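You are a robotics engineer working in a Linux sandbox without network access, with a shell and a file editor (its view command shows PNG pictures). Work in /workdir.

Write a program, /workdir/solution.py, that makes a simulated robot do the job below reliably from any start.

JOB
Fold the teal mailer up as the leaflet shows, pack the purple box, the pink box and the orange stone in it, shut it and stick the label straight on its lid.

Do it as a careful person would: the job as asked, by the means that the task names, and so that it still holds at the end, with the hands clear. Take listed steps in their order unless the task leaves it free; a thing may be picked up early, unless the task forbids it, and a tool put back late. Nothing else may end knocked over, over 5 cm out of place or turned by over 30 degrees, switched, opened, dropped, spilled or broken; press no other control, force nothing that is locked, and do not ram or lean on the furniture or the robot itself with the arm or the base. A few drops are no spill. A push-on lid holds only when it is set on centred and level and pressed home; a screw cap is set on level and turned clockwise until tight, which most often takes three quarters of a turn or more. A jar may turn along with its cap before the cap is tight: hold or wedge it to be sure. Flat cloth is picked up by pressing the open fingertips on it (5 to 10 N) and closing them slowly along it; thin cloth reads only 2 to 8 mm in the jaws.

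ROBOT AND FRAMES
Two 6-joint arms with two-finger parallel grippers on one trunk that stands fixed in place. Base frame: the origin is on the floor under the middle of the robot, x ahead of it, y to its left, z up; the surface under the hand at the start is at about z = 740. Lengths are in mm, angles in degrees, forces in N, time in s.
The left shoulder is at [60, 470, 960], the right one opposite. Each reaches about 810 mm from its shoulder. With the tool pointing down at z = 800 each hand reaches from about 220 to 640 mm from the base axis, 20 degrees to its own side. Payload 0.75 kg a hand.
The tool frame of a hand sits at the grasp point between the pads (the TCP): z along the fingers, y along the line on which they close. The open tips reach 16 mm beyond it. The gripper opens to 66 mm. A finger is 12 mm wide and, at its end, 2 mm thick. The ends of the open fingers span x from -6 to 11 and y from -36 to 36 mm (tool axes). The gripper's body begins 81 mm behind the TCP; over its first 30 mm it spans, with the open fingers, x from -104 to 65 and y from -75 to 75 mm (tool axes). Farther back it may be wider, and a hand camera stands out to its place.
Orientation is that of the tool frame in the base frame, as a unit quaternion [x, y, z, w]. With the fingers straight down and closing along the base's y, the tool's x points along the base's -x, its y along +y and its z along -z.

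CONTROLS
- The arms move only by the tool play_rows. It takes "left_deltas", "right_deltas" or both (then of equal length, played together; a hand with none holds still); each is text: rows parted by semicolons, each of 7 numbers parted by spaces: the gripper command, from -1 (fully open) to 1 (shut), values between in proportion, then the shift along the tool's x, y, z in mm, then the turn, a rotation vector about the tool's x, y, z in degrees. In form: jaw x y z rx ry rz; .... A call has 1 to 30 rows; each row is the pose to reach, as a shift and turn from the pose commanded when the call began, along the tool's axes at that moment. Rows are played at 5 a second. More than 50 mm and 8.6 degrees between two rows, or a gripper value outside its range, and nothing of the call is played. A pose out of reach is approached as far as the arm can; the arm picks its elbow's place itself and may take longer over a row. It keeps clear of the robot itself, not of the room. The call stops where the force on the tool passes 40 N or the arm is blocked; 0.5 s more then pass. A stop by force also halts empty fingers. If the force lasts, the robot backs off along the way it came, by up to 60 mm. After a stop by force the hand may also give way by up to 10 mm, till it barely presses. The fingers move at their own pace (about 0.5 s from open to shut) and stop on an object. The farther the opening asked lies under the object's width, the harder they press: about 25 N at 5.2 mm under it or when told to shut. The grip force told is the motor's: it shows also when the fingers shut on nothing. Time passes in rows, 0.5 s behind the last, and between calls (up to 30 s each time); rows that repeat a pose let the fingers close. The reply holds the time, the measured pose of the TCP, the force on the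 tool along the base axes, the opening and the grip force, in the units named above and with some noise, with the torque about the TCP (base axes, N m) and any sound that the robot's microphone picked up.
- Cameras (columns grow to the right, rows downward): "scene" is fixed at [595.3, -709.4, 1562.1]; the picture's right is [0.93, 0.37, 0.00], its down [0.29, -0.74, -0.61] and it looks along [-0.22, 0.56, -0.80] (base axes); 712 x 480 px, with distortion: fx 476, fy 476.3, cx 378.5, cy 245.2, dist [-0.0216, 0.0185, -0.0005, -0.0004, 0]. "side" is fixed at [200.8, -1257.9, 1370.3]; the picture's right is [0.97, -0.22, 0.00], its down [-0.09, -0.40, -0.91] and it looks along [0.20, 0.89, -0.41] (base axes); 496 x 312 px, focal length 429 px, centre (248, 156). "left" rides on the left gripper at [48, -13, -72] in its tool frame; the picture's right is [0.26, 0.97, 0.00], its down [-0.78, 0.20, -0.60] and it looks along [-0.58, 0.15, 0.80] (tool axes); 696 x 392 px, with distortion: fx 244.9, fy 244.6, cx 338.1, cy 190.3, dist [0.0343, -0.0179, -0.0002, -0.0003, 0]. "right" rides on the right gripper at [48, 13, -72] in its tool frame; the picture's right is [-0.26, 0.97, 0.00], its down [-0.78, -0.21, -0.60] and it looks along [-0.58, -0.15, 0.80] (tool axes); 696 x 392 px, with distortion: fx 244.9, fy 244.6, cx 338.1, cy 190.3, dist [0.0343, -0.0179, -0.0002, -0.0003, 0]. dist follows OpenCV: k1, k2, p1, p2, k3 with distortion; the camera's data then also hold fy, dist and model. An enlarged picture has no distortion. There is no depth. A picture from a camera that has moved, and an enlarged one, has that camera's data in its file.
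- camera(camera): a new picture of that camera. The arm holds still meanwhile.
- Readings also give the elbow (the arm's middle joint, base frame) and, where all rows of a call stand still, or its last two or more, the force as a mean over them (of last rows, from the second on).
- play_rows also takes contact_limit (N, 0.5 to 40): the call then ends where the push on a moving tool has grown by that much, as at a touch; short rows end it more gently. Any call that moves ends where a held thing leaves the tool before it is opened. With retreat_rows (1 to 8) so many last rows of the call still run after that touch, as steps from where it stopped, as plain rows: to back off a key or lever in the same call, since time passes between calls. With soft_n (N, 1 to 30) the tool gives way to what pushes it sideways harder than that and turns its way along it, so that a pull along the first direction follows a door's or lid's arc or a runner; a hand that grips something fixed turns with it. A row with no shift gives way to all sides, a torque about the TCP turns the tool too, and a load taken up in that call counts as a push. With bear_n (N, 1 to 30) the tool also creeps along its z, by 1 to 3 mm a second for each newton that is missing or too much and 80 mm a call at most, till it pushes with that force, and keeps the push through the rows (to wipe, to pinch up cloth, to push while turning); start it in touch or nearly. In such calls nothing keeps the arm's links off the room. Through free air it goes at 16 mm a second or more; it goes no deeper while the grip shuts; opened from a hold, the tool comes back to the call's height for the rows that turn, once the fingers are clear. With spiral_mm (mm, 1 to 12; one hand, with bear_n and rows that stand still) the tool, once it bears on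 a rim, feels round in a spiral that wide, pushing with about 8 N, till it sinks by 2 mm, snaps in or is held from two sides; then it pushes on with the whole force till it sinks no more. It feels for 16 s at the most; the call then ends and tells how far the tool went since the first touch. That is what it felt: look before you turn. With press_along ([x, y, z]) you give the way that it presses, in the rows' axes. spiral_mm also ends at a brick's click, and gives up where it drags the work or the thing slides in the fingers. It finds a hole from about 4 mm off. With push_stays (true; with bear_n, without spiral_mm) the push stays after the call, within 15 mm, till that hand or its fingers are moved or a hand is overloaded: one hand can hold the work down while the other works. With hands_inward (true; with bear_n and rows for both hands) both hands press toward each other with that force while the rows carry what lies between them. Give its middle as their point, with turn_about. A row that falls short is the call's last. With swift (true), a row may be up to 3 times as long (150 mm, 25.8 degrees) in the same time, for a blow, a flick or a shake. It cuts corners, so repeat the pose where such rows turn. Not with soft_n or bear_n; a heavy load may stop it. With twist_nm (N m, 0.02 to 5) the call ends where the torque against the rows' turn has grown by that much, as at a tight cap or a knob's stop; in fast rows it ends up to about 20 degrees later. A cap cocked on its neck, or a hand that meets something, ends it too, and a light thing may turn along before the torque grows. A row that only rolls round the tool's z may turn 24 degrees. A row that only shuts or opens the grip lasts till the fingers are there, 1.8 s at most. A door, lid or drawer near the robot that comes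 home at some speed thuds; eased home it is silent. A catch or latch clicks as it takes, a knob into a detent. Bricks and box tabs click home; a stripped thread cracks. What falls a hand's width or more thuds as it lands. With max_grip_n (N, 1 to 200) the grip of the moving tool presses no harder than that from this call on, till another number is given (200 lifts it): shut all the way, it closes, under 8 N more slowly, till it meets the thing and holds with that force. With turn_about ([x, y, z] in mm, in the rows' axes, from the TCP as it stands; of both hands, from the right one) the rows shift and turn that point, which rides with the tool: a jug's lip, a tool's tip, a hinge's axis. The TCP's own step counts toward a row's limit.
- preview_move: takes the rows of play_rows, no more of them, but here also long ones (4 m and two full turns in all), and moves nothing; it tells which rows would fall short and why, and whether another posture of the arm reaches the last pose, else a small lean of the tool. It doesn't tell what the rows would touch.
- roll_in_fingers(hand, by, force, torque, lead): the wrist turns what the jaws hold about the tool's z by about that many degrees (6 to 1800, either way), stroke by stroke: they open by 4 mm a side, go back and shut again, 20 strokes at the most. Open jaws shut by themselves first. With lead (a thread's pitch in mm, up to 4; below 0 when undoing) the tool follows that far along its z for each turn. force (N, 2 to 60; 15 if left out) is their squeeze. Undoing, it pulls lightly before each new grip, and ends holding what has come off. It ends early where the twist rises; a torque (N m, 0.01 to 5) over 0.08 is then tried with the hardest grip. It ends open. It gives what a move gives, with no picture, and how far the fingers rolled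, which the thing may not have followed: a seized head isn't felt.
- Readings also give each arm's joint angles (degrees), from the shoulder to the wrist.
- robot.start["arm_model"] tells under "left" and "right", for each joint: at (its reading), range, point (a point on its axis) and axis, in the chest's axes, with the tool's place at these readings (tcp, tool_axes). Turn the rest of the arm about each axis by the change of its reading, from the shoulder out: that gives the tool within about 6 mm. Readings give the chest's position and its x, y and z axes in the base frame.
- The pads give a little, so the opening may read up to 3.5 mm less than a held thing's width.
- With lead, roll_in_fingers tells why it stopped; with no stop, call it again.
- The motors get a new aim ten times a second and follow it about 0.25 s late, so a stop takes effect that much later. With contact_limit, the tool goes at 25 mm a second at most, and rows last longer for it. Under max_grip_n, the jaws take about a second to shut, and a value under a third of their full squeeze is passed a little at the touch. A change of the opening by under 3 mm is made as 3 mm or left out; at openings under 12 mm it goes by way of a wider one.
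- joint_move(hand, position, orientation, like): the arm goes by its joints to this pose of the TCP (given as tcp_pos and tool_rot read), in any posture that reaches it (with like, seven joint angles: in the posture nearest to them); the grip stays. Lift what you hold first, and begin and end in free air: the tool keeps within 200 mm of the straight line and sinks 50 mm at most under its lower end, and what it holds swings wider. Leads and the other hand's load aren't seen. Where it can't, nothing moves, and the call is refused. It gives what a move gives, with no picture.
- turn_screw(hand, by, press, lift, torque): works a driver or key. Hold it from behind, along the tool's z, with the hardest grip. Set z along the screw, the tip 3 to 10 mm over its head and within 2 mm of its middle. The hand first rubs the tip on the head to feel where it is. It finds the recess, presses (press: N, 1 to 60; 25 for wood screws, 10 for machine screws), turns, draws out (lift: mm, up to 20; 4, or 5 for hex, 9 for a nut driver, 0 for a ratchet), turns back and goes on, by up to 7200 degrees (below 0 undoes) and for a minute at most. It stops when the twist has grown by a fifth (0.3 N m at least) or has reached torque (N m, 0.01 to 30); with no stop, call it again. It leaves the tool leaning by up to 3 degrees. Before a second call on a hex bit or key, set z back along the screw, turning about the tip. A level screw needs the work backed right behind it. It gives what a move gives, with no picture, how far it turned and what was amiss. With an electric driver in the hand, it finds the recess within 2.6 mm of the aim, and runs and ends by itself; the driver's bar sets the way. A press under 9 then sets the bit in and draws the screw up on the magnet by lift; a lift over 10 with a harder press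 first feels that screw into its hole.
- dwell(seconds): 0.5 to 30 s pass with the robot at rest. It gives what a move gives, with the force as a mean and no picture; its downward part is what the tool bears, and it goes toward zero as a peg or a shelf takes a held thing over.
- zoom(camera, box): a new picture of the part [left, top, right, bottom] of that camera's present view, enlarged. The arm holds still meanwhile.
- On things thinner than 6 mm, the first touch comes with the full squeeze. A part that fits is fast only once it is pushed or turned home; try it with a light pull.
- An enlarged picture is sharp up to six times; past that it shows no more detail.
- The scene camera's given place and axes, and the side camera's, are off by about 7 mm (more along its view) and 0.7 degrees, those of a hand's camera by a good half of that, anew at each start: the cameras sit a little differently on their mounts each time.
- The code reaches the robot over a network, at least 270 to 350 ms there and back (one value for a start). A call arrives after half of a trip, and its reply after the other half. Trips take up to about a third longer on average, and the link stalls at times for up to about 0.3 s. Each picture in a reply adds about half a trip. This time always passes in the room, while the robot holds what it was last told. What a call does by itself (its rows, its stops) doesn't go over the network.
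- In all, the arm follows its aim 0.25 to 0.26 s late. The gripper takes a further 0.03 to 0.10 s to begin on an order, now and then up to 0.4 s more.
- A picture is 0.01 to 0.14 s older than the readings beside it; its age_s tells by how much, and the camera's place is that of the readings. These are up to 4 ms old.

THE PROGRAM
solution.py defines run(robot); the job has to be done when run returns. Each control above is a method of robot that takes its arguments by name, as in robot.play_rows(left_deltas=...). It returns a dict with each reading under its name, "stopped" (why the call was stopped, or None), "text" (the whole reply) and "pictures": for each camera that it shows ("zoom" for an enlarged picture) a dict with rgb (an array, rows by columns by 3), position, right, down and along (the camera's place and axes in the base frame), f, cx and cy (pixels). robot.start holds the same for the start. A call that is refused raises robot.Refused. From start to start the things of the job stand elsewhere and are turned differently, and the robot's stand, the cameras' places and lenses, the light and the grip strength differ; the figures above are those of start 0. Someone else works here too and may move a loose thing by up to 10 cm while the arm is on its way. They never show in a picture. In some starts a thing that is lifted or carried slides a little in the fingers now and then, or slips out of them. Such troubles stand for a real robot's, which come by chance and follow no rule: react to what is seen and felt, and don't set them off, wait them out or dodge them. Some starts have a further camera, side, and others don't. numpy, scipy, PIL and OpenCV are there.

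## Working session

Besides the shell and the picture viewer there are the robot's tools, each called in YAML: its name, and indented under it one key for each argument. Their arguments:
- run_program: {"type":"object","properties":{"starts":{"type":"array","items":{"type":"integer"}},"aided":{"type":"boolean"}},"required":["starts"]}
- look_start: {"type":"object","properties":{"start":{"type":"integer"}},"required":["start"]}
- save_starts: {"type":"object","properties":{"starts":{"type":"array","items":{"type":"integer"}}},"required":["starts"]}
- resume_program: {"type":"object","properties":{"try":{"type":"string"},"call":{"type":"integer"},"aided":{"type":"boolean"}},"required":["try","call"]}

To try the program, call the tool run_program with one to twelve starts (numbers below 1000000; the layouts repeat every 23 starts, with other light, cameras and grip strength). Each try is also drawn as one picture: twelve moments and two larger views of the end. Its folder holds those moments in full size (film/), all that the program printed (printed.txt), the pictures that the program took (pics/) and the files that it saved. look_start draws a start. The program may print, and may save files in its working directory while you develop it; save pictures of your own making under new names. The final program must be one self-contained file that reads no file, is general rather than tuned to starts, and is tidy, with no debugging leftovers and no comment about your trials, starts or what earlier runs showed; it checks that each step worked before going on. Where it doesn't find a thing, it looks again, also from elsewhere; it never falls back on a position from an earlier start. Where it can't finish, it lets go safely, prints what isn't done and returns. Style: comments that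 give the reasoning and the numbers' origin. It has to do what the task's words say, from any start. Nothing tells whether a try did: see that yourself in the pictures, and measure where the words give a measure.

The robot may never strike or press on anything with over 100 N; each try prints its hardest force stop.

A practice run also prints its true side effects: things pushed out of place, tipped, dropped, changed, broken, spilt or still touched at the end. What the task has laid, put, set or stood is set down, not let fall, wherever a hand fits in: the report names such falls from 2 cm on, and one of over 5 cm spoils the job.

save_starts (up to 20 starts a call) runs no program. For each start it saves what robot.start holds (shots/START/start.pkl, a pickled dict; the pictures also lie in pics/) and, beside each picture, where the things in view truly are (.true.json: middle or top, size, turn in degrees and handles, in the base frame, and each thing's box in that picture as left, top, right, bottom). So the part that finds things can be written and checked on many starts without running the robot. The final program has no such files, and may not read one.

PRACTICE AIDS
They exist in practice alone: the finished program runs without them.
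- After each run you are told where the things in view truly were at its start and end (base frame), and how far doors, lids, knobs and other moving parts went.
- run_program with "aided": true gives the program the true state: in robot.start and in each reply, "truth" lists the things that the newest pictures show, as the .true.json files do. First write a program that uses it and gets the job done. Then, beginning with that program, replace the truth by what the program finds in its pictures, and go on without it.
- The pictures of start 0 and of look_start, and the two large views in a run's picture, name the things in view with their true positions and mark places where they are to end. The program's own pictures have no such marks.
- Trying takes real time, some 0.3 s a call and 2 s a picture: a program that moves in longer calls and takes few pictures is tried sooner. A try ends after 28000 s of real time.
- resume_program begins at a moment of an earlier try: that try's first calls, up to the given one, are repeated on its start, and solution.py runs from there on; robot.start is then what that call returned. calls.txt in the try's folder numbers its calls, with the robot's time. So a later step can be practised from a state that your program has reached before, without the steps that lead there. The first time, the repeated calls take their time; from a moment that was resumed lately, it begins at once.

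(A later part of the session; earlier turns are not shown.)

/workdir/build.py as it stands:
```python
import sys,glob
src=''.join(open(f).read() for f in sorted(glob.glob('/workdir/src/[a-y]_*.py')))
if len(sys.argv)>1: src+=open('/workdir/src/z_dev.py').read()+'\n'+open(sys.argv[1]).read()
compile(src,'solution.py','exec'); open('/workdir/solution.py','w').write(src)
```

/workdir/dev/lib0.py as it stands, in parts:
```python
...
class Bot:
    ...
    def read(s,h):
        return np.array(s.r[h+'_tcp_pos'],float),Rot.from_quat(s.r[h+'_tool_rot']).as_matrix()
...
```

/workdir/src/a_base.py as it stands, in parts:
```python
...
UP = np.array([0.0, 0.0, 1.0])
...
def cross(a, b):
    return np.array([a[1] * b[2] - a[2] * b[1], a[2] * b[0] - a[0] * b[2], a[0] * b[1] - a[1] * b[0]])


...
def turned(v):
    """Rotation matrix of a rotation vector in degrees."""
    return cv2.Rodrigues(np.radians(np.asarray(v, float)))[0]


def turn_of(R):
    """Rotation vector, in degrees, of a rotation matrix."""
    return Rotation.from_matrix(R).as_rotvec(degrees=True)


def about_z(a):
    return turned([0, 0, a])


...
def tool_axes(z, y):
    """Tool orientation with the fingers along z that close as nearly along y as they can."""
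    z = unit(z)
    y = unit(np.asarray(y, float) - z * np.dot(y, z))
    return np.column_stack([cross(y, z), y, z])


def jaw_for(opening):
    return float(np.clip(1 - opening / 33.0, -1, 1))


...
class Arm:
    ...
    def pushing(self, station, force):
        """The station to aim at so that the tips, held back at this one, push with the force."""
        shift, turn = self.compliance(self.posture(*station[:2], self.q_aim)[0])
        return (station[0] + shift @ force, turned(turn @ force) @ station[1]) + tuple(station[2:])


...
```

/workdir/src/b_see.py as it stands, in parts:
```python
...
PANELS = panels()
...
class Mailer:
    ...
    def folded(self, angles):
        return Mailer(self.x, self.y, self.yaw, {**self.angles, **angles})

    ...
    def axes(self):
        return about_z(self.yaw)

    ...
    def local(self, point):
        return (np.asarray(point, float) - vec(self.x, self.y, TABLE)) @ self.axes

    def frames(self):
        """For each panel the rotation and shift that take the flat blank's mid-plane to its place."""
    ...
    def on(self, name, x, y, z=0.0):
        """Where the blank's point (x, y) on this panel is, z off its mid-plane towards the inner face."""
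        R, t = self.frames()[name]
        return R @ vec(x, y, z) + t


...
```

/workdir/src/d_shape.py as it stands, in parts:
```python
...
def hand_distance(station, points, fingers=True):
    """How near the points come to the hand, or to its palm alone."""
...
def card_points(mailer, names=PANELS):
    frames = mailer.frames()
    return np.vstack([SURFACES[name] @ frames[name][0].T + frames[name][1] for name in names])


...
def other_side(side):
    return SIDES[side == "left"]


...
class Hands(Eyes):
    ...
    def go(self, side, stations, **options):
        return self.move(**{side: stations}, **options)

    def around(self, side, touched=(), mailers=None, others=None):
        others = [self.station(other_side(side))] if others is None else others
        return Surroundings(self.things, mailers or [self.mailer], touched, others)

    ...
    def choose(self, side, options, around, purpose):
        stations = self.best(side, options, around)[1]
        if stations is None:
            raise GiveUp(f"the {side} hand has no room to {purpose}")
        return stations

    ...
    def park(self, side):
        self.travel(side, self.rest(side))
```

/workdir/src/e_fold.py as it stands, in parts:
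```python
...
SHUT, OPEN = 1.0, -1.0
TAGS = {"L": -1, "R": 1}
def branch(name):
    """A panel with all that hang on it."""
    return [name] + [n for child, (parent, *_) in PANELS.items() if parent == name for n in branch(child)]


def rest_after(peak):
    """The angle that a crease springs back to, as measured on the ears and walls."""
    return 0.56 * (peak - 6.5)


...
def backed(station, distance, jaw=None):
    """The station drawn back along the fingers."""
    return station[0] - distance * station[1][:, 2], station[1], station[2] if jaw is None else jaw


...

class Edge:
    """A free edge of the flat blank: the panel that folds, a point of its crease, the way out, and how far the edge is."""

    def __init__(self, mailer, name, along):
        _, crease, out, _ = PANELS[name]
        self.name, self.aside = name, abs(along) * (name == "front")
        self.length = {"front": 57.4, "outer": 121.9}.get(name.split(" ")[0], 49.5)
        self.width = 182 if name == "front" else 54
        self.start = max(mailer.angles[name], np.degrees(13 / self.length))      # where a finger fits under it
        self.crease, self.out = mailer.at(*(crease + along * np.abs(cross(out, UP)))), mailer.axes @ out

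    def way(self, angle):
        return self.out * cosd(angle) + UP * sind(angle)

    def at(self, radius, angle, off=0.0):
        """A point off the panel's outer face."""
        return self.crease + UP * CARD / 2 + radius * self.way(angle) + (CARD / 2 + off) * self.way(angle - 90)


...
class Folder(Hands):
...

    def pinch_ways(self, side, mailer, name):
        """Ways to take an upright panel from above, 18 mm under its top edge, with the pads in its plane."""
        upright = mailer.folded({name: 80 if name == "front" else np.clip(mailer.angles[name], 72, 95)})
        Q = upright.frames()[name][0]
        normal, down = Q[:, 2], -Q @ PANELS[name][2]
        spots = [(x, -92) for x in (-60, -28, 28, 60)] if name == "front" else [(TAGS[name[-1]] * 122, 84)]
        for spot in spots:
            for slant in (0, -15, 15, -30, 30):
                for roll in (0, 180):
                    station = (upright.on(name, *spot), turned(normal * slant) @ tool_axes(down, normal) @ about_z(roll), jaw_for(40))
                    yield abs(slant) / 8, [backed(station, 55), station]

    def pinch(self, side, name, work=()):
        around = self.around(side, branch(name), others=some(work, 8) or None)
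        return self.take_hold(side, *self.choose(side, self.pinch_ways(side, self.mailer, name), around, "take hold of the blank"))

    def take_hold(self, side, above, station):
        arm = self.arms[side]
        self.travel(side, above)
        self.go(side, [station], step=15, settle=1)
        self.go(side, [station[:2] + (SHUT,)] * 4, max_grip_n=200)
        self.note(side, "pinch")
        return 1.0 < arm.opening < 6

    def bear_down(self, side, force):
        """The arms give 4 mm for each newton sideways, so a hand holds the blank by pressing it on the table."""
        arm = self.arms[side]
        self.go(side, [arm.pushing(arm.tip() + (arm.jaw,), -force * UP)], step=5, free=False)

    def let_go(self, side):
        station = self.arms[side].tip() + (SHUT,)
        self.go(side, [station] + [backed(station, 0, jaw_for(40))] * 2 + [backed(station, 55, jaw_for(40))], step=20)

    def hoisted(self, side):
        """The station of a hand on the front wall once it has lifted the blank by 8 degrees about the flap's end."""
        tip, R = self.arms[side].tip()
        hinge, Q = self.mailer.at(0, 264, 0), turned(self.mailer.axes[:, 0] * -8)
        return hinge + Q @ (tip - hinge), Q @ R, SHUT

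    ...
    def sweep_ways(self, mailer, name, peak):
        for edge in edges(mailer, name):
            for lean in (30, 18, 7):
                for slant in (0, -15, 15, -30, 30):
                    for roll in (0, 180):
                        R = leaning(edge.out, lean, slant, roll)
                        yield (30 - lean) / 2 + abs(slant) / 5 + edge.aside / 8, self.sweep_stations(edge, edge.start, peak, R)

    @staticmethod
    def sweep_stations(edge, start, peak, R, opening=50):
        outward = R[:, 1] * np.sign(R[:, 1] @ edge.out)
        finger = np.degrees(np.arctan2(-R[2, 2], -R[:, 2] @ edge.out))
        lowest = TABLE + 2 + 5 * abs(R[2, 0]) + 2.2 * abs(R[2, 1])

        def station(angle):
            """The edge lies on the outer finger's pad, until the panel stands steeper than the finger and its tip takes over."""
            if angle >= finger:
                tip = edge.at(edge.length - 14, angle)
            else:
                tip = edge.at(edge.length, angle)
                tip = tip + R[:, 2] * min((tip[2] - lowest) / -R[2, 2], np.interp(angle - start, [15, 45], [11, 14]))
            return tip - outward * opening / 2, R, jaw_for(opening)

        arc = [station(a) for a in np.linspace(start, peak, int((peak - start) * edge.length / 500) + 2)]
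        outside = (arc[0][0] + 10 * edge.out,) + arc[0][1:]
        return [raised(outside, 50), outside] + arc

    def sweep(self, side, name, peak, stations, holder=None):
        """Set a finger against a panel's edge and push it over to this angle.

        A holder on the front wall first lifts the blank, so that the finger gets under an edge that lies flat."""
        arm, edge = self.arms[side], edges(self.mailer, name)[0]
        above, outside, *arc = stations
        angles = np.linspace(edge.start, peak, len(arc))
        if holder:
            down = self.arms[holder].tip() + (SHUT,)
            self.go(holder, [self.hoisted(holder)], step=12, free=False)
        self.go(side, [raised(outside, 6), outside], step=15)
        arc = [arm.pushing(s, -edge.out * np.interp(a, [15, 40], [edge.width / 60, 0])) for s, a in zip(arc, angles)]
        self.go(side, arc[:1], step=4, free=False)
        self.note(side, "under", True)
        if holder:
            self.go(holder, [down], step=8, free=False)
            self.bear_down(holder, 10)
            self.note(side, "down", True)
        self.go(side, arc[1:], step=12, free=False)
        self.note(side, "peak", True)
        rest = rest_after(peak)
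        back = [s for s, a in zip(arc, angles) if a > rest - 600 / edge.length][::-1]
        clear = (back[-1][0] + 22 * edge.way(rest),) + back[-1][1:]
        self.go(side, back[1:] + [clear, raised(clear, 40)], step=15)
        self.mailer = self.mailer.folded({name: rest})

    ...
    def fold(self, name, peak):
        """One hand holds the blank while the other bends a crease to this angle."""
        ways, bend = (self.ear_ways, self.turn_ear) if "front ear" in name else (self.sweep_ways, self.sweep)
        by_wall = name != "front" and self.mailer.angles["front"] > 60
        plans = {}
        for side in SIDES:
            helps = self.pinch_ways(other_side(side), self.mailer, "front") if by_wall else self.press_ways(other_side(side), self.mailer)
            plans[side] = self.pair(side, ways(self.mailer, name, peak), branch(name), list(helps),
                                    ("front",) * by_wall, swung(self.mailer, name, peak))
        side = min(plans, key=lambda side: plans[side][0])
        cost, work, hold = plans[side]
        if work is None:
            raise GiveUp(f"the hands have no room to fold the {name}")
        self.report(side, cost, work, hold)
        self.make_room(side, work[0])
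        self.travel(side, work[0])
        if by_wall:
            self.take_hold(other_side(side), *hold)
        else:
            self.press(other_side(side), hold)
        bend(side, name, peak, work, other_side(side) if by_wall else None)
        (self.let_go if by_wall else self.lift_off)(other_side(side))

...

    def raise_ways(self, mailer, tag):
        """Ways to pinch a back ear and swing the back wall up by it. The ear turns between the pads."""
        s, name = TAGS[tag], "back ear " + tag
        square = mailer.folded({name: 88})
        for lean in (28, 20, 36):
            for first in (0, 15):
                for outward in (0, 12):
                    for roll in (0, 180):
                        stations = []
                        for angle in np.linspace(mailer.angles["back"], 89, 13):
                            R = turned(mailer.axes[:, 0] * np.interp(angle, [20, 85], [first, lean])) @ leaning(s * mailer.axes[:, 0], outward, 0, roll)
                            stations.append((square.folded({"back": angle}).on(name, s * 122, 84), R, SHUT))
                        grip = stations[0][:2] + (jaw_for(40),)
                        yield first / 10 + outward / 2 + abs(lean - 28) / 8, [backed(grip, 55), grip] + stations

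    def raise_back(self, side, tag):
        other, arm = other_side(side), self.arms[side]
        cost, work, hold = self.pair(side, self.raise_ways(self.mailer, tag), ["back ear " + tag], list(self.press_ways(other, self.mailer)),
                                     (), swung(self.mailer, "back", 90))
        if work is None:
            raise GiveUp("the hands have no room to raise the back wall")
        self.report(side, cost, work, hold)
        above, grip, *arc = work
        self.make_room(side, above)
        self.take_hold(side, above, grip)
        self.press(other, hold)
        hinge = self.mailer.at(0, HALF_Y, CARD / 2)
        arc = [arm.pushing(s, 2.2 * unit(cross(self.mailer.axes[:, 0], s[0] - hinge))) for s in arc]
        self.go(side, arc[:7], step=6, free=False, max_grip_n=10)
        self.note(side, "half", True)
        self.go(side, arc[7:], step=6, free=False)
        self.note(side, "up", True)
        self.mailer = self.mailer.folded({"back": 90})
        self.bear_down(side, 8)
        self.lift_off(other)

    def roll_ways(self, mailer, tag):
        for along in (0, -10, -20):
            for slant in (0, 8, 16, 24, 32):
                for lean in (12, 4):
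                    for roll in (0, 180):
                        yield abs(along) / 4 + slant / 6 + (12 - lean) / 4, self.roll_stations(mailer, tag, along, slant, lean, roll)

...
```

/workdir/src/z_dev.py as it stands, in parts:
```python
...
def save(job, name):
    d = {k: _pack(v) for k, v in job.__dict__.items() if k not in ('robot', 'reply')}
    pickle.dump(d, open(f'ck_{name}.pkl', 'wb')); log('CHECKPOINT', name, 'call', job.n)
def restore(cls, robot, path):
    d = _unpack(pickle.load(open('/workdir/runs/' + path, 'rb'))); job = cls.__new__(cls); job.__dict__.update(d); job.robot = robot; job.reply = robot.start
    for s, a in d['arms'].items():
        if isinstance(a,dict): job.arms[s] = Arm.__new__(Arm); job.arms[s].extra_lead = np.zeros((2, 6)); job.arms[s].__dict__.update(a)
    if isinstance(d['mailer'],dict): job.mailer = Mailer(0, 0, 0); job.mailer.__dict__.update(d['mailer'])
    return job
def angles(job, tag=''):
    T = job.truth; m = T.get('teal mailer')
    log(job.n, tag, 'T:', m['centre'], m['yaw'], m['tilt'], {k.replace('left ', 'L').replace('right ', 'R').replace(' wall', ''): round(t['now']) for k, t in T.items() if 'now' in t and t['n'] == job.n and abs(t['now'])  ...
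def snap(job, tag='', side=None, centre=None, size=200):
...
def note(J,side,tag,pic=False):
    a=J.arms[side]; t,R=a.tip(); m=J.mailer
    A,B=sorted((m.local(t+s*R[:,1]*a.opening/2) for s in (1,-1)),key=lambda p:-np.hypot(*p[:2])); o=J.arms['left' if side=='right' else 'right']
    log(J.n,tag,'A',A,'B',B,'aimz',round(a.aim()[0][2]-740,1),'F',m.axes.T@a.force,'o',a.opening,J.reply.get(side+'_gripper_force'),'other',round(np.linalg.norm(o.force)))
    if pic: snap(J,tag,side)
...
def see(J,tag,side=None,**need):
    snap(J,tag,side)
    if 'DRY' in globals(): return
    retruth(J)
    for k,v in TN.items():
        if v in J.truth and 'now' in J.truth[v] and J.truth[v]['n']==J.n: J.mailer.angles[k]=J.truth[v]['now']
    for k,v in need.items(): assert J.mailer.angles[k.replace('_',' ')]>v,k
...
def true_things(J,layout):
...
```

```bash
cd /workdir; sed -i "s/if 'now' in t and t\['n'\] == job.n and abs(t\['now'\]) > 1})/if 'now' in t and t['n'] == job.n and abs(t['now']) > 2.5})/" src/z_dev.py; W=250 ./L 5 320
```

```text
/workdir/runs/051_start22
   plan 0.5 r room 40 at [121.  75.  16.] z [-0.5, 0.0, -0.87] x [0.0, -1.0, -0.0] | l room 71 at [-28. -59.  40.] z [-0.0, 0.17, -0.98] x [-1.0, -0.0, -0.0]
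108 pinch A [-27.6 -58.7  40.7] B [-27.6 -56.3  41.2] aimz 40.3 F [2.  0.7 6.5] o 2.4 28.7 other 2
111 under A [129.   75.2   5.4] B [85.4 75.2 30.8] aimz 16.7 F [ 3.  -4.6  2.2] o 50.4 0.0 other 6
112 under T: [410.0, -1.0, 776.0] -86.0 9 {'Rfront ear': 83, 'Lfront ear': 82, 'front': 78, 'back': 2}
114 down A [128.1  74.7   4.3] B [84.5 74.7 29.8] aimz 16.7 F [ 3.8 -5.   0.6] o 50.6 0.8 other 17
115 down T: [407.0, 1.0, 745.0] -85.0 4 {'Rfront ear': 83, 'Rback ear': 11, 'Lfront ear': 82, 'front': 81}
116 peak A [57.4 77.  15. ] B [13.8 77.2 40.2] aimz 25.2 F [ 4.4 -5.   2.1] o 50.4 0.1 other 14
117 peak T: [408.0, 1.0, 742.0] -85.0 0 {'Rfront ear': 83, 'Rback ear': 162, 'Lfront ear': 82, 'front': 77}
120 ear T: [407.0, 1.0, 742.0] -85.0 0 {'Rfront ear': 83, 'Rback ear': 86, 'Lfront ear': 82, 'front': 77}
   plan 0.9 l room 53 at [-121.   75.   16.] z [0.5, -0.0, -0.87] x [-0.0, -1.0, 0.0] | r room 74 at [ 28. -59.  40.] z [-0.0, 0.17, -0.98] x [1.0, 0.0, 0.0]
126 pinch A [ 25.3 -60.1  40.9] B [ 25.3 -57.7  41.4] aimz 40.3 F [-1.2  1.4  0.3] o 2.4 28.6 other 1
129 under A [-129.9   75.2    3.9] B [-86.4  75.3  29.3] aimz 16.7 F [-2.6 -4.4  2.2] o 50.4 0.0 other 6
130 under T: [413.0, 4.0, 777.0] -85.0 10 {'Rfront ear': 83, 'Lfront ear': 82, 'front': 77, 'back': 2}
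132 down A [-129.6   75.1    3.6] B [-85.9  75.2  29.2] aimz 16.7 F [-1.5 -4.6  0.8] o 50.6 0.8 other 12
133 down T: [411.0, 1.0, 746.0] -86.0 5 {'Router': 1, 'Rfront ear': 83, 'Louter': 3, 'Lfront ear': 82, 'front': 83, 'Lback ear': 9}
134 peak A [-58.5  77.   14.7] B [-14.7  77.3  39.8] aimz 25.2 F [-3.6 -3.3  2.6] o 50.4 0.4 other 10
135 peak T: [412.0, 0.0, 742.0] -86.0 0 {'Rfront ear': 83, 'Rback ear': 86, 'Lfront ear': 82, 'front': 78, 'Lback ear': 161}
138 ear T: [412.0, 0.0, 742.0] -86.0 0 {'Rfront ear': 83, 'Lfront ear': 82, 'front': 77, 'Lback ear': 85}
CHECKPOINT bears call 138
   plan 1.0 l room 67 at [-198.   25.   16.] z [0.5, -0.0, -0.87] x [0.0, -1.0, 0.0] | r room 86 at [ 60. -59.  40.] z [-0.0, 0.17, -0.98] x [1.0, 0.0, 0.0]
144 pinch A [ 61.  -59.5  39. ] B [ 61.  -57.3  39.4] aimz 40.3 F [ 2.9 -1.2  0.8] o 2.2 28.8 other 4
147 under A [-210.5   26.4    3.7] B [-166.7   27.    29.1] aimz 16.6 F [-4.3 -3.6  2.8] o 50.6 0.3 other 6
148 under T: [419.0, 1.0, 776.0] -87.0 9 {'Linner': -1, 'Rfront ear': 83, 'Lwall top': -2, 'Rback ear': 86, 'Louter': -6, 'Lfront ear': 82, 'front': 78, 'Lback ear': 85}
150 down A [-207.2   25.3    3.9] B [-163.7   25.6   29.3] aimz 16.6 F [-1.6 -2.5  0.5] o 50.4 0.5 other 17
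151 down T: [417.0, -1.0, 742.0] -87.0 0 {'Linner': 2, 'Rfront ear': 83, 'Lwall top': 3, 'Rback ear': 86, 'Louter': 5, 'Lfront ear': 82, 'front': 79, 'Lback ear': 85}
152 peak A [-111.1   25.7  107.1] B [-67.2  26.1 132.1] aimz 120.6 F [-4.5 -5.3  0.6] o 50.6 0.0 other 13
153 peak T: [418.0, -2.0, 741.0] -87.0 0 {'Linner': 7, 'Rfront ear': 83, 'Lwall top': 8, 'Rback ear': 86, 'Louter': 75, 'Lfront ear': 85, 'front': 78, 'Lback ear': 85}
156 outer T: [418.0, -2.0, 742.0] -87.0 0 {'Linner': 1, 'Rfront ear': 83, 'Lwall top': 1, 'Rback ear': 86, 'Louter': 36, 'Lfront ear': 82, 'front': 77, 'Lback ear': 85}
   plan 6.9 r room 84 at [198.  25.  10.] z [-0.31, 0.0, -0.95] x [0.0, -1.0, -0.0] | l room 81 at [-60. -59.  40.] z [0.0, 0.17, -0.98] x [-1.0, -0.0, 0.0]
161 pinch A [-60.4 -61.3  38.8] B [-60.4 -59.1  39.2] aimz 40.3 F [-3.9 -1.9  0.7] o 2.2 29.2 other 1
164 under A [214.5  29.9   4.1] B [166.7  30.7  20. ] aimz 11.0 F [ 5.2 -2.9  2. ] o 50.4 0.1 other 2
165 under T: [423.0, -1.0, 777.0] -86.0 11 {'Rwall top': -2, 'Linner': 1, 'Router': -12, 'Rfront ear': 83, 'Lwall top': 1, 'Rback ear': 86, 'Louter': 36, 'Lfront ear': 82, 'front': 76}
167 down A [215.   30.2   3.7] B [166.7  30.8  19.6] aimz 11.0 F [ 4.6 -3.2  1.6] o 50.8 1.4 other 15
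168 down T: [419.0, 1.0, 742.0] -87.0 0 {'Linner': 1, 'Router': 2, 'Rfront ear': 83, 'Lwall top': 1, 'Rback ear': 86, 'Louter': 36, 'Lfront ear': 82, 'front': 79}
169 peak A [111.9  27.6 109.8] B [ 63.9  27.7 125.1] aimz 115.9 F [ 5.1 -5.1 -0.3] o 50.4 0.3 other 15
170 peak T: [420.0, 2.0, 742.0] -86.0 0 {'Rinner': 8, 'Rwall top': 11, 'Linner': 1, 'Router': 71, 'Rfront ear': 84, 'Lwall top': 1, 'Rback ear': 86, 'Louter': 36, 'Lfront ear': 82, 'front': 79}
173 outer T: [420.0, 2.0, 742.0] -86.0 0 {'Rinner': 1, 'Rwall top': 3, 'Linner': 1, 'Router': 34, 'Rfront ear': 83, 'Lwall top': 1, 'Rback ear': 86, 'Louter': 36, 'Lfront ear': 82, 'front': 77}
CHECKPOINT outers call 173
   plan 57.4 l room 54 at [-91.  84.  33.] z [0.0, 0.26, -0.97] x [0.0, -1.0, -0.3] | r room 51 at [ 35. -20.   4.] z [-0.42, 0.05, -0.91] x [0.1, 1.0, 0.0]
178 pinch A [-91.9  84.9  34.3] B [-90.1  84.9  34.3] aimz 33.5 F [-0.5  1.7  4. ] o 1.8 28.9 other 3
182 press A [ 35.8 -20.5   2.9] B [ 35.8 -20.5   2.9] aimz -20.2 F [-0.  -0.3 22.2] o 0.0 20.6 other 3
183 half A [-103.1   60.7   39.4] B [-100.5   60.9   39.3] aimz 44.6 F [ 6.6 11.  -7. ] o 2.6 11.1 other 26
184 half T: [413.0, 4.0, 742.0] -80.0 0 {'Rwall top': 3, 'Linner': 1, 'Router': 34, 'Rfront ear': 83, 'Lwall top': 1, 'Louter': 35, 'front': 76, 'Lback ear': 90, 'back': 12}
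185 up A [-108.3   46.9   41.6] B [-105.5   47.1   41.6] aimz 30.0 F [ 4.2 13.8  1.2] o 2.8 11.4 other 26
186 up T: [409.0, 5.0, 741.0] -78.0 0 {'Linner': 1, 'Router': 33, 'Rfront ear': 83, 'Lwall top': 1, 'Louter': 35, 'Lfront ear': 82, 'front': 76, 'Lback ear': 88, 'back': 18}
189 back T: [405.0, 7.0, 742.0] -79.0 0 {'Linner': 1, 'Router': 33, 'Rfront ear': 83, 'Lwall top': 1, 'Louter': 34, 'Lfront ear': 82, 'front': 76, 'Lback ear': 87, 'back': 8}
                              ~~~^^^^^^^^^^^^^^^^^^
  File "solution.py", line 1411, in see
    for k,v in need.items(): assert J.mailer.angles[k.replace('_',' ')]>v,k
                                    ^^^^^^^^^^^^^^^^^^^^^^^^^^^^^^^^^^^^^
AssertionError: back
```

View /workdir/m.png

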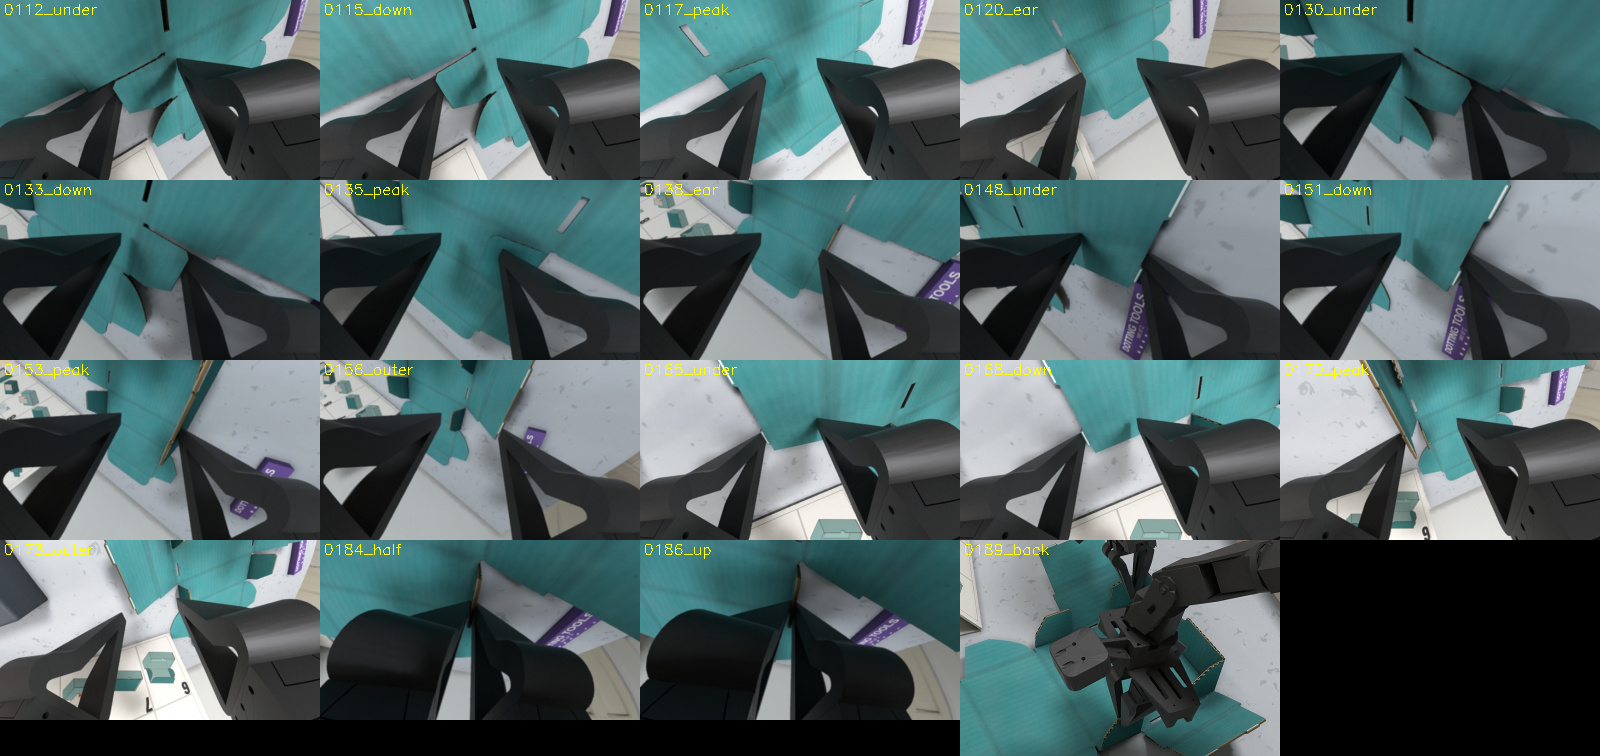

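```bash
cd /workdir; python3 - <<'E'
s=open('src/e_fold.py').read()
a=s.index('    def raise_ways(');b=s.index('    def roll_ways(')
s=s[:a]+'''    def raise_ways(self, mailer, tag):
        """Ways to pinch a back ear and swing the back wall up by it, as far as the hand can lean."""
        name, start = "back ear " + tag, mailer.angles["back"]
        normal = mailer.frames()[name][0][:, 2]
        lid = card_points(mailer, branch("lid"))
        for spot in ((111, 95), (120, 86)):
            for lean in range(-20, 31, 7):
                for roll in (0, 180):
                    R = tool_axes(np.cross(normal, np.cross(normal, turned(mailer.axes[:, 0] * lean) @ UP)), normal) @ about_z(roll)
                    grip = (mailer.on(name, TAGS[tag] * spot[0], spot[1]), R, jaw_for(36))
                    if hand_distance(grip, lid) < 8:
                        continue
                    for end in {min(89, start + gain) for gain in range(30, 71, 6)}:
                        arc = [carried(grip, name, mailer, mailer.folded({"back": start + f * (end - start), name: mailer.angles[name] * (1 - f) + 88 * f}))
                               for f in np.linspace(0, 1, 9)[1:]]
                        yield 2 * (89 - end) + 40 * (end < 89), [backed(grip, 55), grip] + arc

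    def raise_back(self, side, tag):
        """One stroke. The table holds the floor against the crease's spring. Returns True once the wall is upright and held."""
        above, grip, *arc = self.choose(side, self.raise_ways(self.mailer, tag), self.around(side, branch("back")), "raise the back wall")
        self.take_hold(side, above, grip)
        start = self.mailer.angles["back"]
        end = start + turn_of(arc[-1][1] @ grip[1].T) @ self.mailer.axes[:, 0]
        self.go(side, [self.arms[side].pushing(s, -2 * UP) for s in arc], turn=5, free=False)
        self.note(side, "up", True)
        if end > 86:
            self.mailer = self.mailer.folded({"back": 89})
            self.bear_down(side, 8)
            return True
        self.go(side, [s for s, a in zip(arc, np.linspace(start, end, 9)[1:]) if a > rest_after(end) - 3][::-1], turn=5, free=False)
        self.let_go(side)
        self.mailer = self.mailer.folded({"back": rest_after(end)})
        return False

'''+s[b:]
s=s.replace('''class Edge:''','''def carried(station, name, before, after):
    """The station of a hand that holds this panel, once the mailer has moved or folded."""
    (R, t), (Q, u) = before.frames()[name], after.frames()[name]
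    return u + Q @ R.T @ (station[0] - t), Q @ R.T @ station[1], SHUT


class Edge:''')
s=s.replace('''    def hoisted(self, side):
        """The station of a hand on the front wall once it has lifted the blank by 8 degrees about the flap's end."""
        tip, R = self.arms[side].tip()
        hinge, Q = self.mailer.at(0, 264, 0), turned(self.mailer.axes[:, 0] * -8)
''','''    def hoisted(self, side, point):
        """The station of a hand on the front wall that tips the blank about the flap's end, so that this point rises 20 mm."""
        tip, R = self.arms[side].tip()
        hinge, Q = self.mailer.at(0, 264, 0), turned(self.mailer.axes[:, 0] * np.degrees(20 / (self.mailer.local(point)[1] - 264)))
''')
s=s.replace("self.hoisted(holder)","self.hoisted(holder, outside[0])")
s=s.replace("self.sweep_stations(edge, edge.start, peak, R)","self.sweep_stations(edge, edge.start, peak, R, 50 if lean == 30 else 66)")
s=s.replace("for lean in (30, 18, 7):","for lean in (30, 20):").replace("def sweep_stations(edge, start, peak, R, opening=50):","def sweep_stations(edge, start, peak, R, opening):")
a=s.index('    def pinch_ways(');b=s.index('    def pinch(self')
s=s[:a]+'''    def pinch_ways(self, side, mailer, name):
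        """Ways to take an upright panel from above, 18 mm under its top edge, with the pads in its plane."""
        Q = mailer.frames()[name][0]
        normal, down = Q[:, 2], -Q @ PANELS[name][2]
        spots = [(x, -92) for x in (-60, -28, 28, 60)] if name == "front" else [(TAGS[name[-1]] * 122, 84)]
        for spot in spots:
            for slant in (0, -15, 15, -30, 30):
                for roll in (0, 180):
                    station = (mailer.on(name, *spot), turned(normal * slant) @ tool_axes(down, normal) @ about_z(roll), jaw_for(40))
                    yield abs(slant) / 8, [backed(station, 55), station]

'''+s[b:]
s=s.replace('''            self.take_hold(other_side(side), *hold)
''','''            self.take_hold(other_side(side), *hold)
            # Left to itself the wall sinks back a little each time that it is held.
            upright = self.mailer.folded({"front": 80})
            self.go(other_side(side), [carried(hold[1], "front", self.mailer, upright)], free=False)
''')
open('src/e_fold.py','w').write(s)
E
cat > x.py <<'E'
def run(robot):
    J=restore(Folder,robot,'051_start22/ck_outers.pkl'); true_things(J,22)
    J.park('right')
    for k in range(5):
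        done=J.raise_back('left','L'); see(J,'back')
        if done: break
    save(J,'back')
    J.roll('right','R'); see(J,'rolled')
E
python3 build.py x.py && time python3 dry.py 22 -v 2>&1| cut -c1-250 | head -32
```

```text
dry run ok
   plan raise the back wall l room 16 at [-92.  86.  31.] z [0.08, -0.1, -0.99] x [0.0, 1.0, -0.1] gap 13 n 10
177 pinch A [-93.6  86.   31.3] B [-91.2  86.   31.5] aimz 31.4 F [ 0.6 -0.2 -3. ] o 2.4 0.1 other 4
178 up A [-93.7  51.   42.7] B [-91.3  51.   42.8] aimz 42.7 F [ 0.6 -0.2 -3. ] o 2.4 0.1 other 4
   plan raise the back wall l room 14 at [-92.  83.  37.] z [0.07, -0.11, -0.99] x [0.0, 1.0, -0.1] gap 13 n 10
185 pinch A [-92.9  83.3  37.4] B [-90.5  83.3  37.6] aimz 37.5 F [ 0.6 -0.2 -3. ] o 2.4 0.1 other 4
186 up A [-93.5  39.9  43.7] B [-91.1  39.8  43.8] aimz 43.8 F [ 0.6 -0.2 -3. ] o 2.4 0.1 other 4
   plan raise the back wall l room 19 at [-92.  72.  45.] z [0.06, -0.11, -0.99] x [0.1, 1.0, -0.1] gap 11 n 10
193 pinch A [-92.9  72.   44.6] B [-90.5  71.9  44.7] aimz 44.7 F [ 0.6 -0.2 -3. ] o 2.4 0.1 other 4
194 up A [-93.5  30.8  40.7] B [-91.1  30.7  40.7] aimz 40.7 F [ 0.6 -0.2 -3. ] o 2.4 0.1 other 4
CHECKPOINT back call 197
   plan roll a side wall r room 29 at [218.  -9.  34.] z [-0.21, 0.27, -0.94] x [-0.0, 1.0, 0.3] gap 20 n 20
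200 roll A [123.4  -8.3  96. ] B [ 94.  -10.1 102. ] aimz 99.0 F [-1.   0.6 -3.8] o 30.0 0.0 other 3
202 roll A [124.1  -6.5  79.1] B [ 63.4 -10.   91.5] aimz 85.3 F [-1.   0.6 -3.8] o 62.0 0.0 other 3
204 roll A [109.7  -6.5  50.1] B [ 49.  -10.   62.5] aimz 56.3 F [-1.   0.6 -3.8] o 62.0 0.0 other 3
206 roll A [98.5 -8.1 36. ] B [ 52.9 -10.   42.5] aimz 39.2 F [-1.   0.6 -3.8] o 46.04521922395558 0.0 other 3
208 roll A [95.5 -9.6 29.5] B [ 63.3 -10.   31.1] aimz 30.3 F [-1.   0.6 -3.8] o 32.287251309936686 0.0 other 3
210 roll A [ 95.5 -10.   24.8] B [ 77.3 -10.   24.8] aimz 24.8 F [-1.   0.6 -3.8] o 18.1927325602571 0.0 other 3
212 squeeze A [ 87.6 -10.   24.8] B [ 85.2 -10.   24.8] aimz 24.8 F [-1.   0.6 -3.8] o 2.4 0.0 other 3

real	0m3.158s
user	0m3.209s
sys	0m0.086s
```

resume_program:
  try: "runs/051_start22"
  call: 173
  aided: true

```text
start 22: the program ran to its end; ended at 535 s after 62 calls; force stops 0; side effects: none; picture: runs/052_start22/film.png
truly, at the start (base frame, mm): teal mailer middle [352.0, -22.0, 741.0], turned -92.0 degrees; purple box middle [481.0, 242.0, 748.0], turned -166.0 degrees; teal mailer inside top [356.0, -22.0, 743.0], turned -92.0 degrees; pink box middle [259.0, -388.0, 748.0], turned -93.0 degrees; orange stone middle [404.0, -512.0, 749.0], turned -100.0 degrees; label middle [342.0, -363.0, 815.0], turned -90.0 degrees; label feeder middle [379.0, -364.0, 777.0], turned -90.0 degrees; teal mailer right inner wall middle [347.0, -209.0, 741.0], turned to 0.0 degrees (shut 90.0, open 0.0); teal mailer front wall middle [271.0, -20.0, 741.0], turned to -0.0 degrees (shut 90.0, open 0.0); teal mailer right wall top middle [348.0, -177.0, 741.0], turned to 0.0 degrees (shut 90.0, open 0.0); teal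 mailer left front ear middle [275.0, 93.0, 741.0], turned to -0.0 degrees (shut 90.0, open 0.0); teal mailer left outer wall middle [355.0, 100.0, 741.0], turned to -0.0 degrees (shut 90.0, open 0.0); teal mailer right outer wall middle [349.0, -145.0, 741.0], turned to -0.0 degrees (shut 90.0, open 0.0); teal mailer left wall top middle [356.0, 133.0, 741.0], turned to 0.0 degrees (shut 90.0, open 0.0); teal mailer right front ear middle [269.0, -133.0, 741.0], turned to -0.0 degrees (shut 90.0, open 0.0); teal mailer back wall middle [434.0, -24.0, 741.0], turned to -0.0 degrees (shut 90.0, open 0.0)
truly, at the end (base frame, mm): teal mailer middle [417.0, 33.0, 761.0], turned -98.0 degrees; purple box middle [493.0, 248.0, 748.0], turned -164.0 degrees; teal mailer inside top [421.0, 32.0, 761.0], turned -98.0 degrees; pink box middle [259.0, -388.0, 748.0], turned -93.0 degrees; orange stone middle [404.0, -512.0, 749.0], turned -100.0 degrees; label middle [342.0, -363.0, 815.0], turned -90.0 degrees; teal mailer right front ear middle [382.0, -56.0, 805.0], turned to 82.5 degrees (shut 90.0, open 0.0); teal mailer right wall top middle [406.0, -116.0, 786.0], turned to 2.5 degrees (shut 90.0, open 0.0); teal mailer right outer wall middle [405.0, -86.0, 773.0], turned to 25.8 degrees (shut 90.0, open 0.0); teal mailer right inner wall middle [408.0, -144.0, 800.0], turned to 0.7 degrees (shut 90.0, open 0.0); teal mailer left front ear middle [408.0, 128.0, 805.0], turned to 82.2 degrees (shut 90.0, open 0.0); teal mailer right back ear middle [480.0, -68.0, 765.0], turned to 85.7 degrees (shut 90.0, open 0.0); teal mailer left back ear middle [505.0, 113.0, 765.0], turned to 85.3 degrees (shut 90.0, open 0.0); teal mailer left outer wall middle [440.0, 148.0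, 776.0], turned to 34.4 degrees (shut 90.0, open 0.0); teal mailer left wall top middle [450.0, 174.0, 793.0], turned to 1.2 degrees (shut 90.0, open 0.0); teal mailer left inner wall middle [461.0, 198.0, 811.0], turned to 1.2 degrees (shut 90.0, open 0.0)
truly, parts that move: teal mailer right inner wall turns from 90 (shut) to 0 (open) degrees: 0 at the start, -0.9 to 8.4 on the way, 0.7 at the end; teal mailer front wall turns from 90 (shut) to 0 (open) degrees: -0 at the start, -0 to 82.6 on the way, 76.2 at the end; teal mailer right wall top turns from 90 (shut) to 0 (open) degrees: 0 at the start, -2.1 to 11.4 on the way, 2.5 at the end; teal mailer left front ear turns from 90 (shut) to 0 (open) degrees: -0 at the start, -0 to 85.3 on the way, 82.2 at the end; teal mailer left outer wall turns from 90 (shut) to 0 (open) degrees: -0 at the start, -5.5 to 75.4 on the way, 34.4 at the end; teal mailer right outer wall turns from 90 (shut) to 0 (open) degrees: -0 at the start, -11.9 to 71.3 on the way, 25.8 at the end; teal mailer left wall top turns from 90 (shut) to 0 (open) degrees: 0 at the start, -1.8 to 8 on the way, 1.2 at the end; teal mailer right front ear turns from 90 (shut) to 0 (open) degrees: -0 at the start, -0 to 84.3 on the way, 82.5 at the end
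```

```bash
cd /workdir; W=250 ./L 5 320
```

```text
/workdir/runs/052_start22
   plan raise the back wall l room 16 at [-92.  86.  31.] z [0.08, -0.1, -0.99] x [0.0, 1.0, -0.1] gap 13 n 10
177 pinch A [-93.5  86.5  30.6] B [-91.7  86.5  30.7] aimz 31.4 F [-0.2 -0.5  5.6] o 1.8 28.8 other 2
178 up A [-91.6  52.3  46.6] B [-89.8  52.3  46.7] aimz 42.7 F [-0.7  0.3  5.3] o 1.8 29.0 other 3
179 up T: [422.0, -1.0, 741.0] -85.0 0 {'Louter': 36, 'Lfront ear': 82, 'front': 77, 'Lback ear': 88, 'back': 47}
182 back T: [425.0, 0.0, 759.0] -86.0 19 {'Rfront ear': 83, 'Louter': 35, 'Lfront ear': 82, 'front': 76, 'Lback ear': 86, 'back': 19}
   plan raise the back wall l room 16 at [-92.  74.  41.] z [0.07, -0.11, -0.99] x [0.0, 1.0, -0.1] gap 14 n 10
186 pinch A [-92.5  75.7  40.8] B [-90.7  75.6  40.9] aimz 40.7 F [-5.3 -5.6  1.1] o 1.8 29.1 other 1
187 up A [-87.9  37.6  47.4] B [-86.1  37.6  47.4] aimz 40.4 F [-0.8 -1.6  9.1] o 1.8 28.6 other 1
188 up T: [423.0, -5.0, 741.0] -86.0 0 {'Rback ear': 86, 'Louter': 35, 'Lfront ear': 82, 'front': 76, 'Lback ear': 89, 'back': 48}
191 back T: [425.0, -3.0, 760.0] -87.0 21 {'Rback ear': 86, 'Louter': 35, 'Lfront ear': 82, 'front': 76, 'Lback ear': 86, 'back': 21}
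   plan raise the back wall l room 37 at [-92.  73.  41.] z [0.07, 0.02, -1.0] x [0.0, 1.0, 0.0] gap 15 n 10
195 pinch A [-92.1  74.6  41. ] B [-90.3  74.5  41.1] aimz 41.4 F [-3.  -2.6  3.6] o 1.8 28.4 other 1
196 up A [-90.   40.7  47. ] B [-88.2  40.6  47. ] aimz 41.2 F [ 0.2 -0.3  8. ] o 1.8 28.8 other 1
197 up T: [422.0, -7.0, 741.0] -87.0 0 {'Rback ear': 86, 'Louter': 35, 'Lfront ear': 82, 'front': 76, 'Lback ear': 88, 'back': 42}
200 back T: [423.0, -3.0, 760.0] -88.0 21 {'Rfront ear': 83, 'Louter': 35, 'Lfront ear': 82, 'front': 76, 'Lback ear': 86, 'back': 21}
   plan raise the back wall l room 36 at [-92.  73.  42.] z [0.07, 0.02, -1.0] x [0.0, 1.0, 0.0] gap 15 n 10
204 pinch A [-93.2  73.8  40.1] B [-91.4  73.7  40.2] aimz 41.5 F [-1.1 -0.9  3.1] o 1.8 29.0 other 1
205 up A [-89.5  40.5  45.9] B [-87.7  40.4  45.9] aimz 41.2 F [-0.4 -0.7  8.2] o 1.8 28.9 other 1
206 up T: [421.0, -7.0, 741.0] -88.0 0 {'Rback ear': 86, 'Louter': 35, 'Lfront ear': 82, 'front': 76, 'Lback ear': 88, 'back': 42}
209 back T: [416.0, -2.0, 750.0] -91.0 9 {'Rback ear': 86, 'Louter': 35, 'Lfront ear': 82, 'front': 76, 'Lback ear': 86, 'back': 21}
   plan raise the back wall l room 35 at [-92.  73.  41.] z [0.07, 0.02, -1.0] x [0.0, 1.0, 0.0] gap 16 n 10
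212 pinch A [-94.1  73.2  39.2] B [-92.3  73.1  39.3] aimz 41.2 F [-2.2 -2.1  3.6] o 1.8 28.7 other 1
213 up A [-90.3  40.6  44.9] B [-88.5  40.6  45. ] aimz 41.4 F [ 0.3 -1.5  7.3] o 1.8 28.8 other 1
214 up T: [415.0, -5.0, 741.0] -91.0 0 {'Rback ear': 86, 'Louter': 35, 'Lfront ear': 82, 'front': 76, 'Lback ear': 89, 'back': 53}
217 back T: [416.0, -4.0, 753.0] -92.0 13 {'Rback ear': 86, 'Louter': 35, 'Lfront ear': 82, 'front': 76, 'Lback ear': 86, 'back': 24}
CHECKPOINT back call 217
   plan roll a side wall r room 62 at [218.  -0.  34.] z [-0.21, -0.0, -0.98] x [0.0, -1.0, -0.0] gap 34 n 20
220 roll A [123.1   0.1  96.6] B [ 93.4   0.  103. ] aimz 98.9 F [ 3.7 -4.  -0.3] o 30.4 0.1 other 6
221 roll T: [423.0, 52.0, 762.0] -102.0 23 {'Rwall top': 3, 'Router': 34, 'Rfront ear': 83, 'Rback ear': 86, 'Louter': 34, 'Lfront ear': 82, 'front': 76, 'Lback ear': 85}
222 roll A [125.6   0.5  79.4] B [64.7  0.8 91.9] aimz 85.0 F [ 3.6 -3.4  2.3] o 62.2 0.1 other 5
223 roll T: [423.0, 52.0, 762.0] -102.0 23 {'Rwall top': 3, 'Router': 32, 'Rfront ear': 83, 'Rback ear': 86, 'Louter': 34, 'Lfront ear': 82, 'front': 76, 'Lback ear': 85}
224 roll A [108.    2.3  51.5] B [47.3  2.3 65. ] aimz 56.1 F [ 3.1 -2.4  2.1] o 62.2 0.0 other 5
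225 roll T: [422.0, 52.0, 758.0] -102.0 19 {'Router': 25, 'Rfront ear': 83, 'Rback ear': 86, 'Louter': 34, 'Lfront ear': 82, 'front': 76, 'Lback ear': 85}
226 roll A [98.   0.8 36.7] B [52.3  0.8 43.7] aimz 39.1 F [ 3.8 -3.6  1.3] o 46.2 0.1 other 4
227 roll T: [419.0, 52.0, 752.0] -101.0 12 {'Router': 23, 'Rfront ear': 83, 'Rback ear': 86, 'Louter': 34, 'Lfront ear': 82, 'front': 76, 'Lback ear': 85}
228 roll A [94.8  0.9 30.8] B [63.1  0.9 32.5] aimz 30.3 F [ 5.4 -3.5  1. ] o 31.8 0.0 other 4
229 roll T: [417.0, 51.0, 745.0] -100.0 4 {'Router': 23, 'Rfront ear': 83, 'Rback ear': 86, 'Louter': 34, 'Lfront ear': 82, 'Lback ear': 85, 'back': 23}
230 roll A [93.7  1.2 28.7] B [75.9  1.1 28.8] aimz 24.8 F [-2.2  2.2 -2.9] o 17.8 0.0 other 2
231 roll T: [417.0, 50.0, 742.0] -100.0 0 {'Router': 25, 'Rfront ear': 83, 'Rback ear': 86, 'Louter': 34, 'Lfront ear': 82, 'Lback ear': 85, 'back': 23}
232 squeeze A [86.4  0.2 25.3] B [86.4  0.2 25.3] aimz 24.8 F [-1.9  1.8 -2.8] o 0.0 22.8 other 4
233 squeeze T: [417.0, 50.0, 743.0] -100.0 2 {'Router': 25, 'Rfront ear': 83, 'Rback ear': 86, 'Louter': 34, 'Lfront ear': 82, 'Lback ear': 85, 'back': 23}
235 rolled T: [417.0, 33.0, 761.0] -98.0 22 {'Router': 26, 'Rfront ear': 82, 'Rback ear': 86, 'Louter': 34, 'Lfront ear': 82, 'Lback ear': 85}
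```

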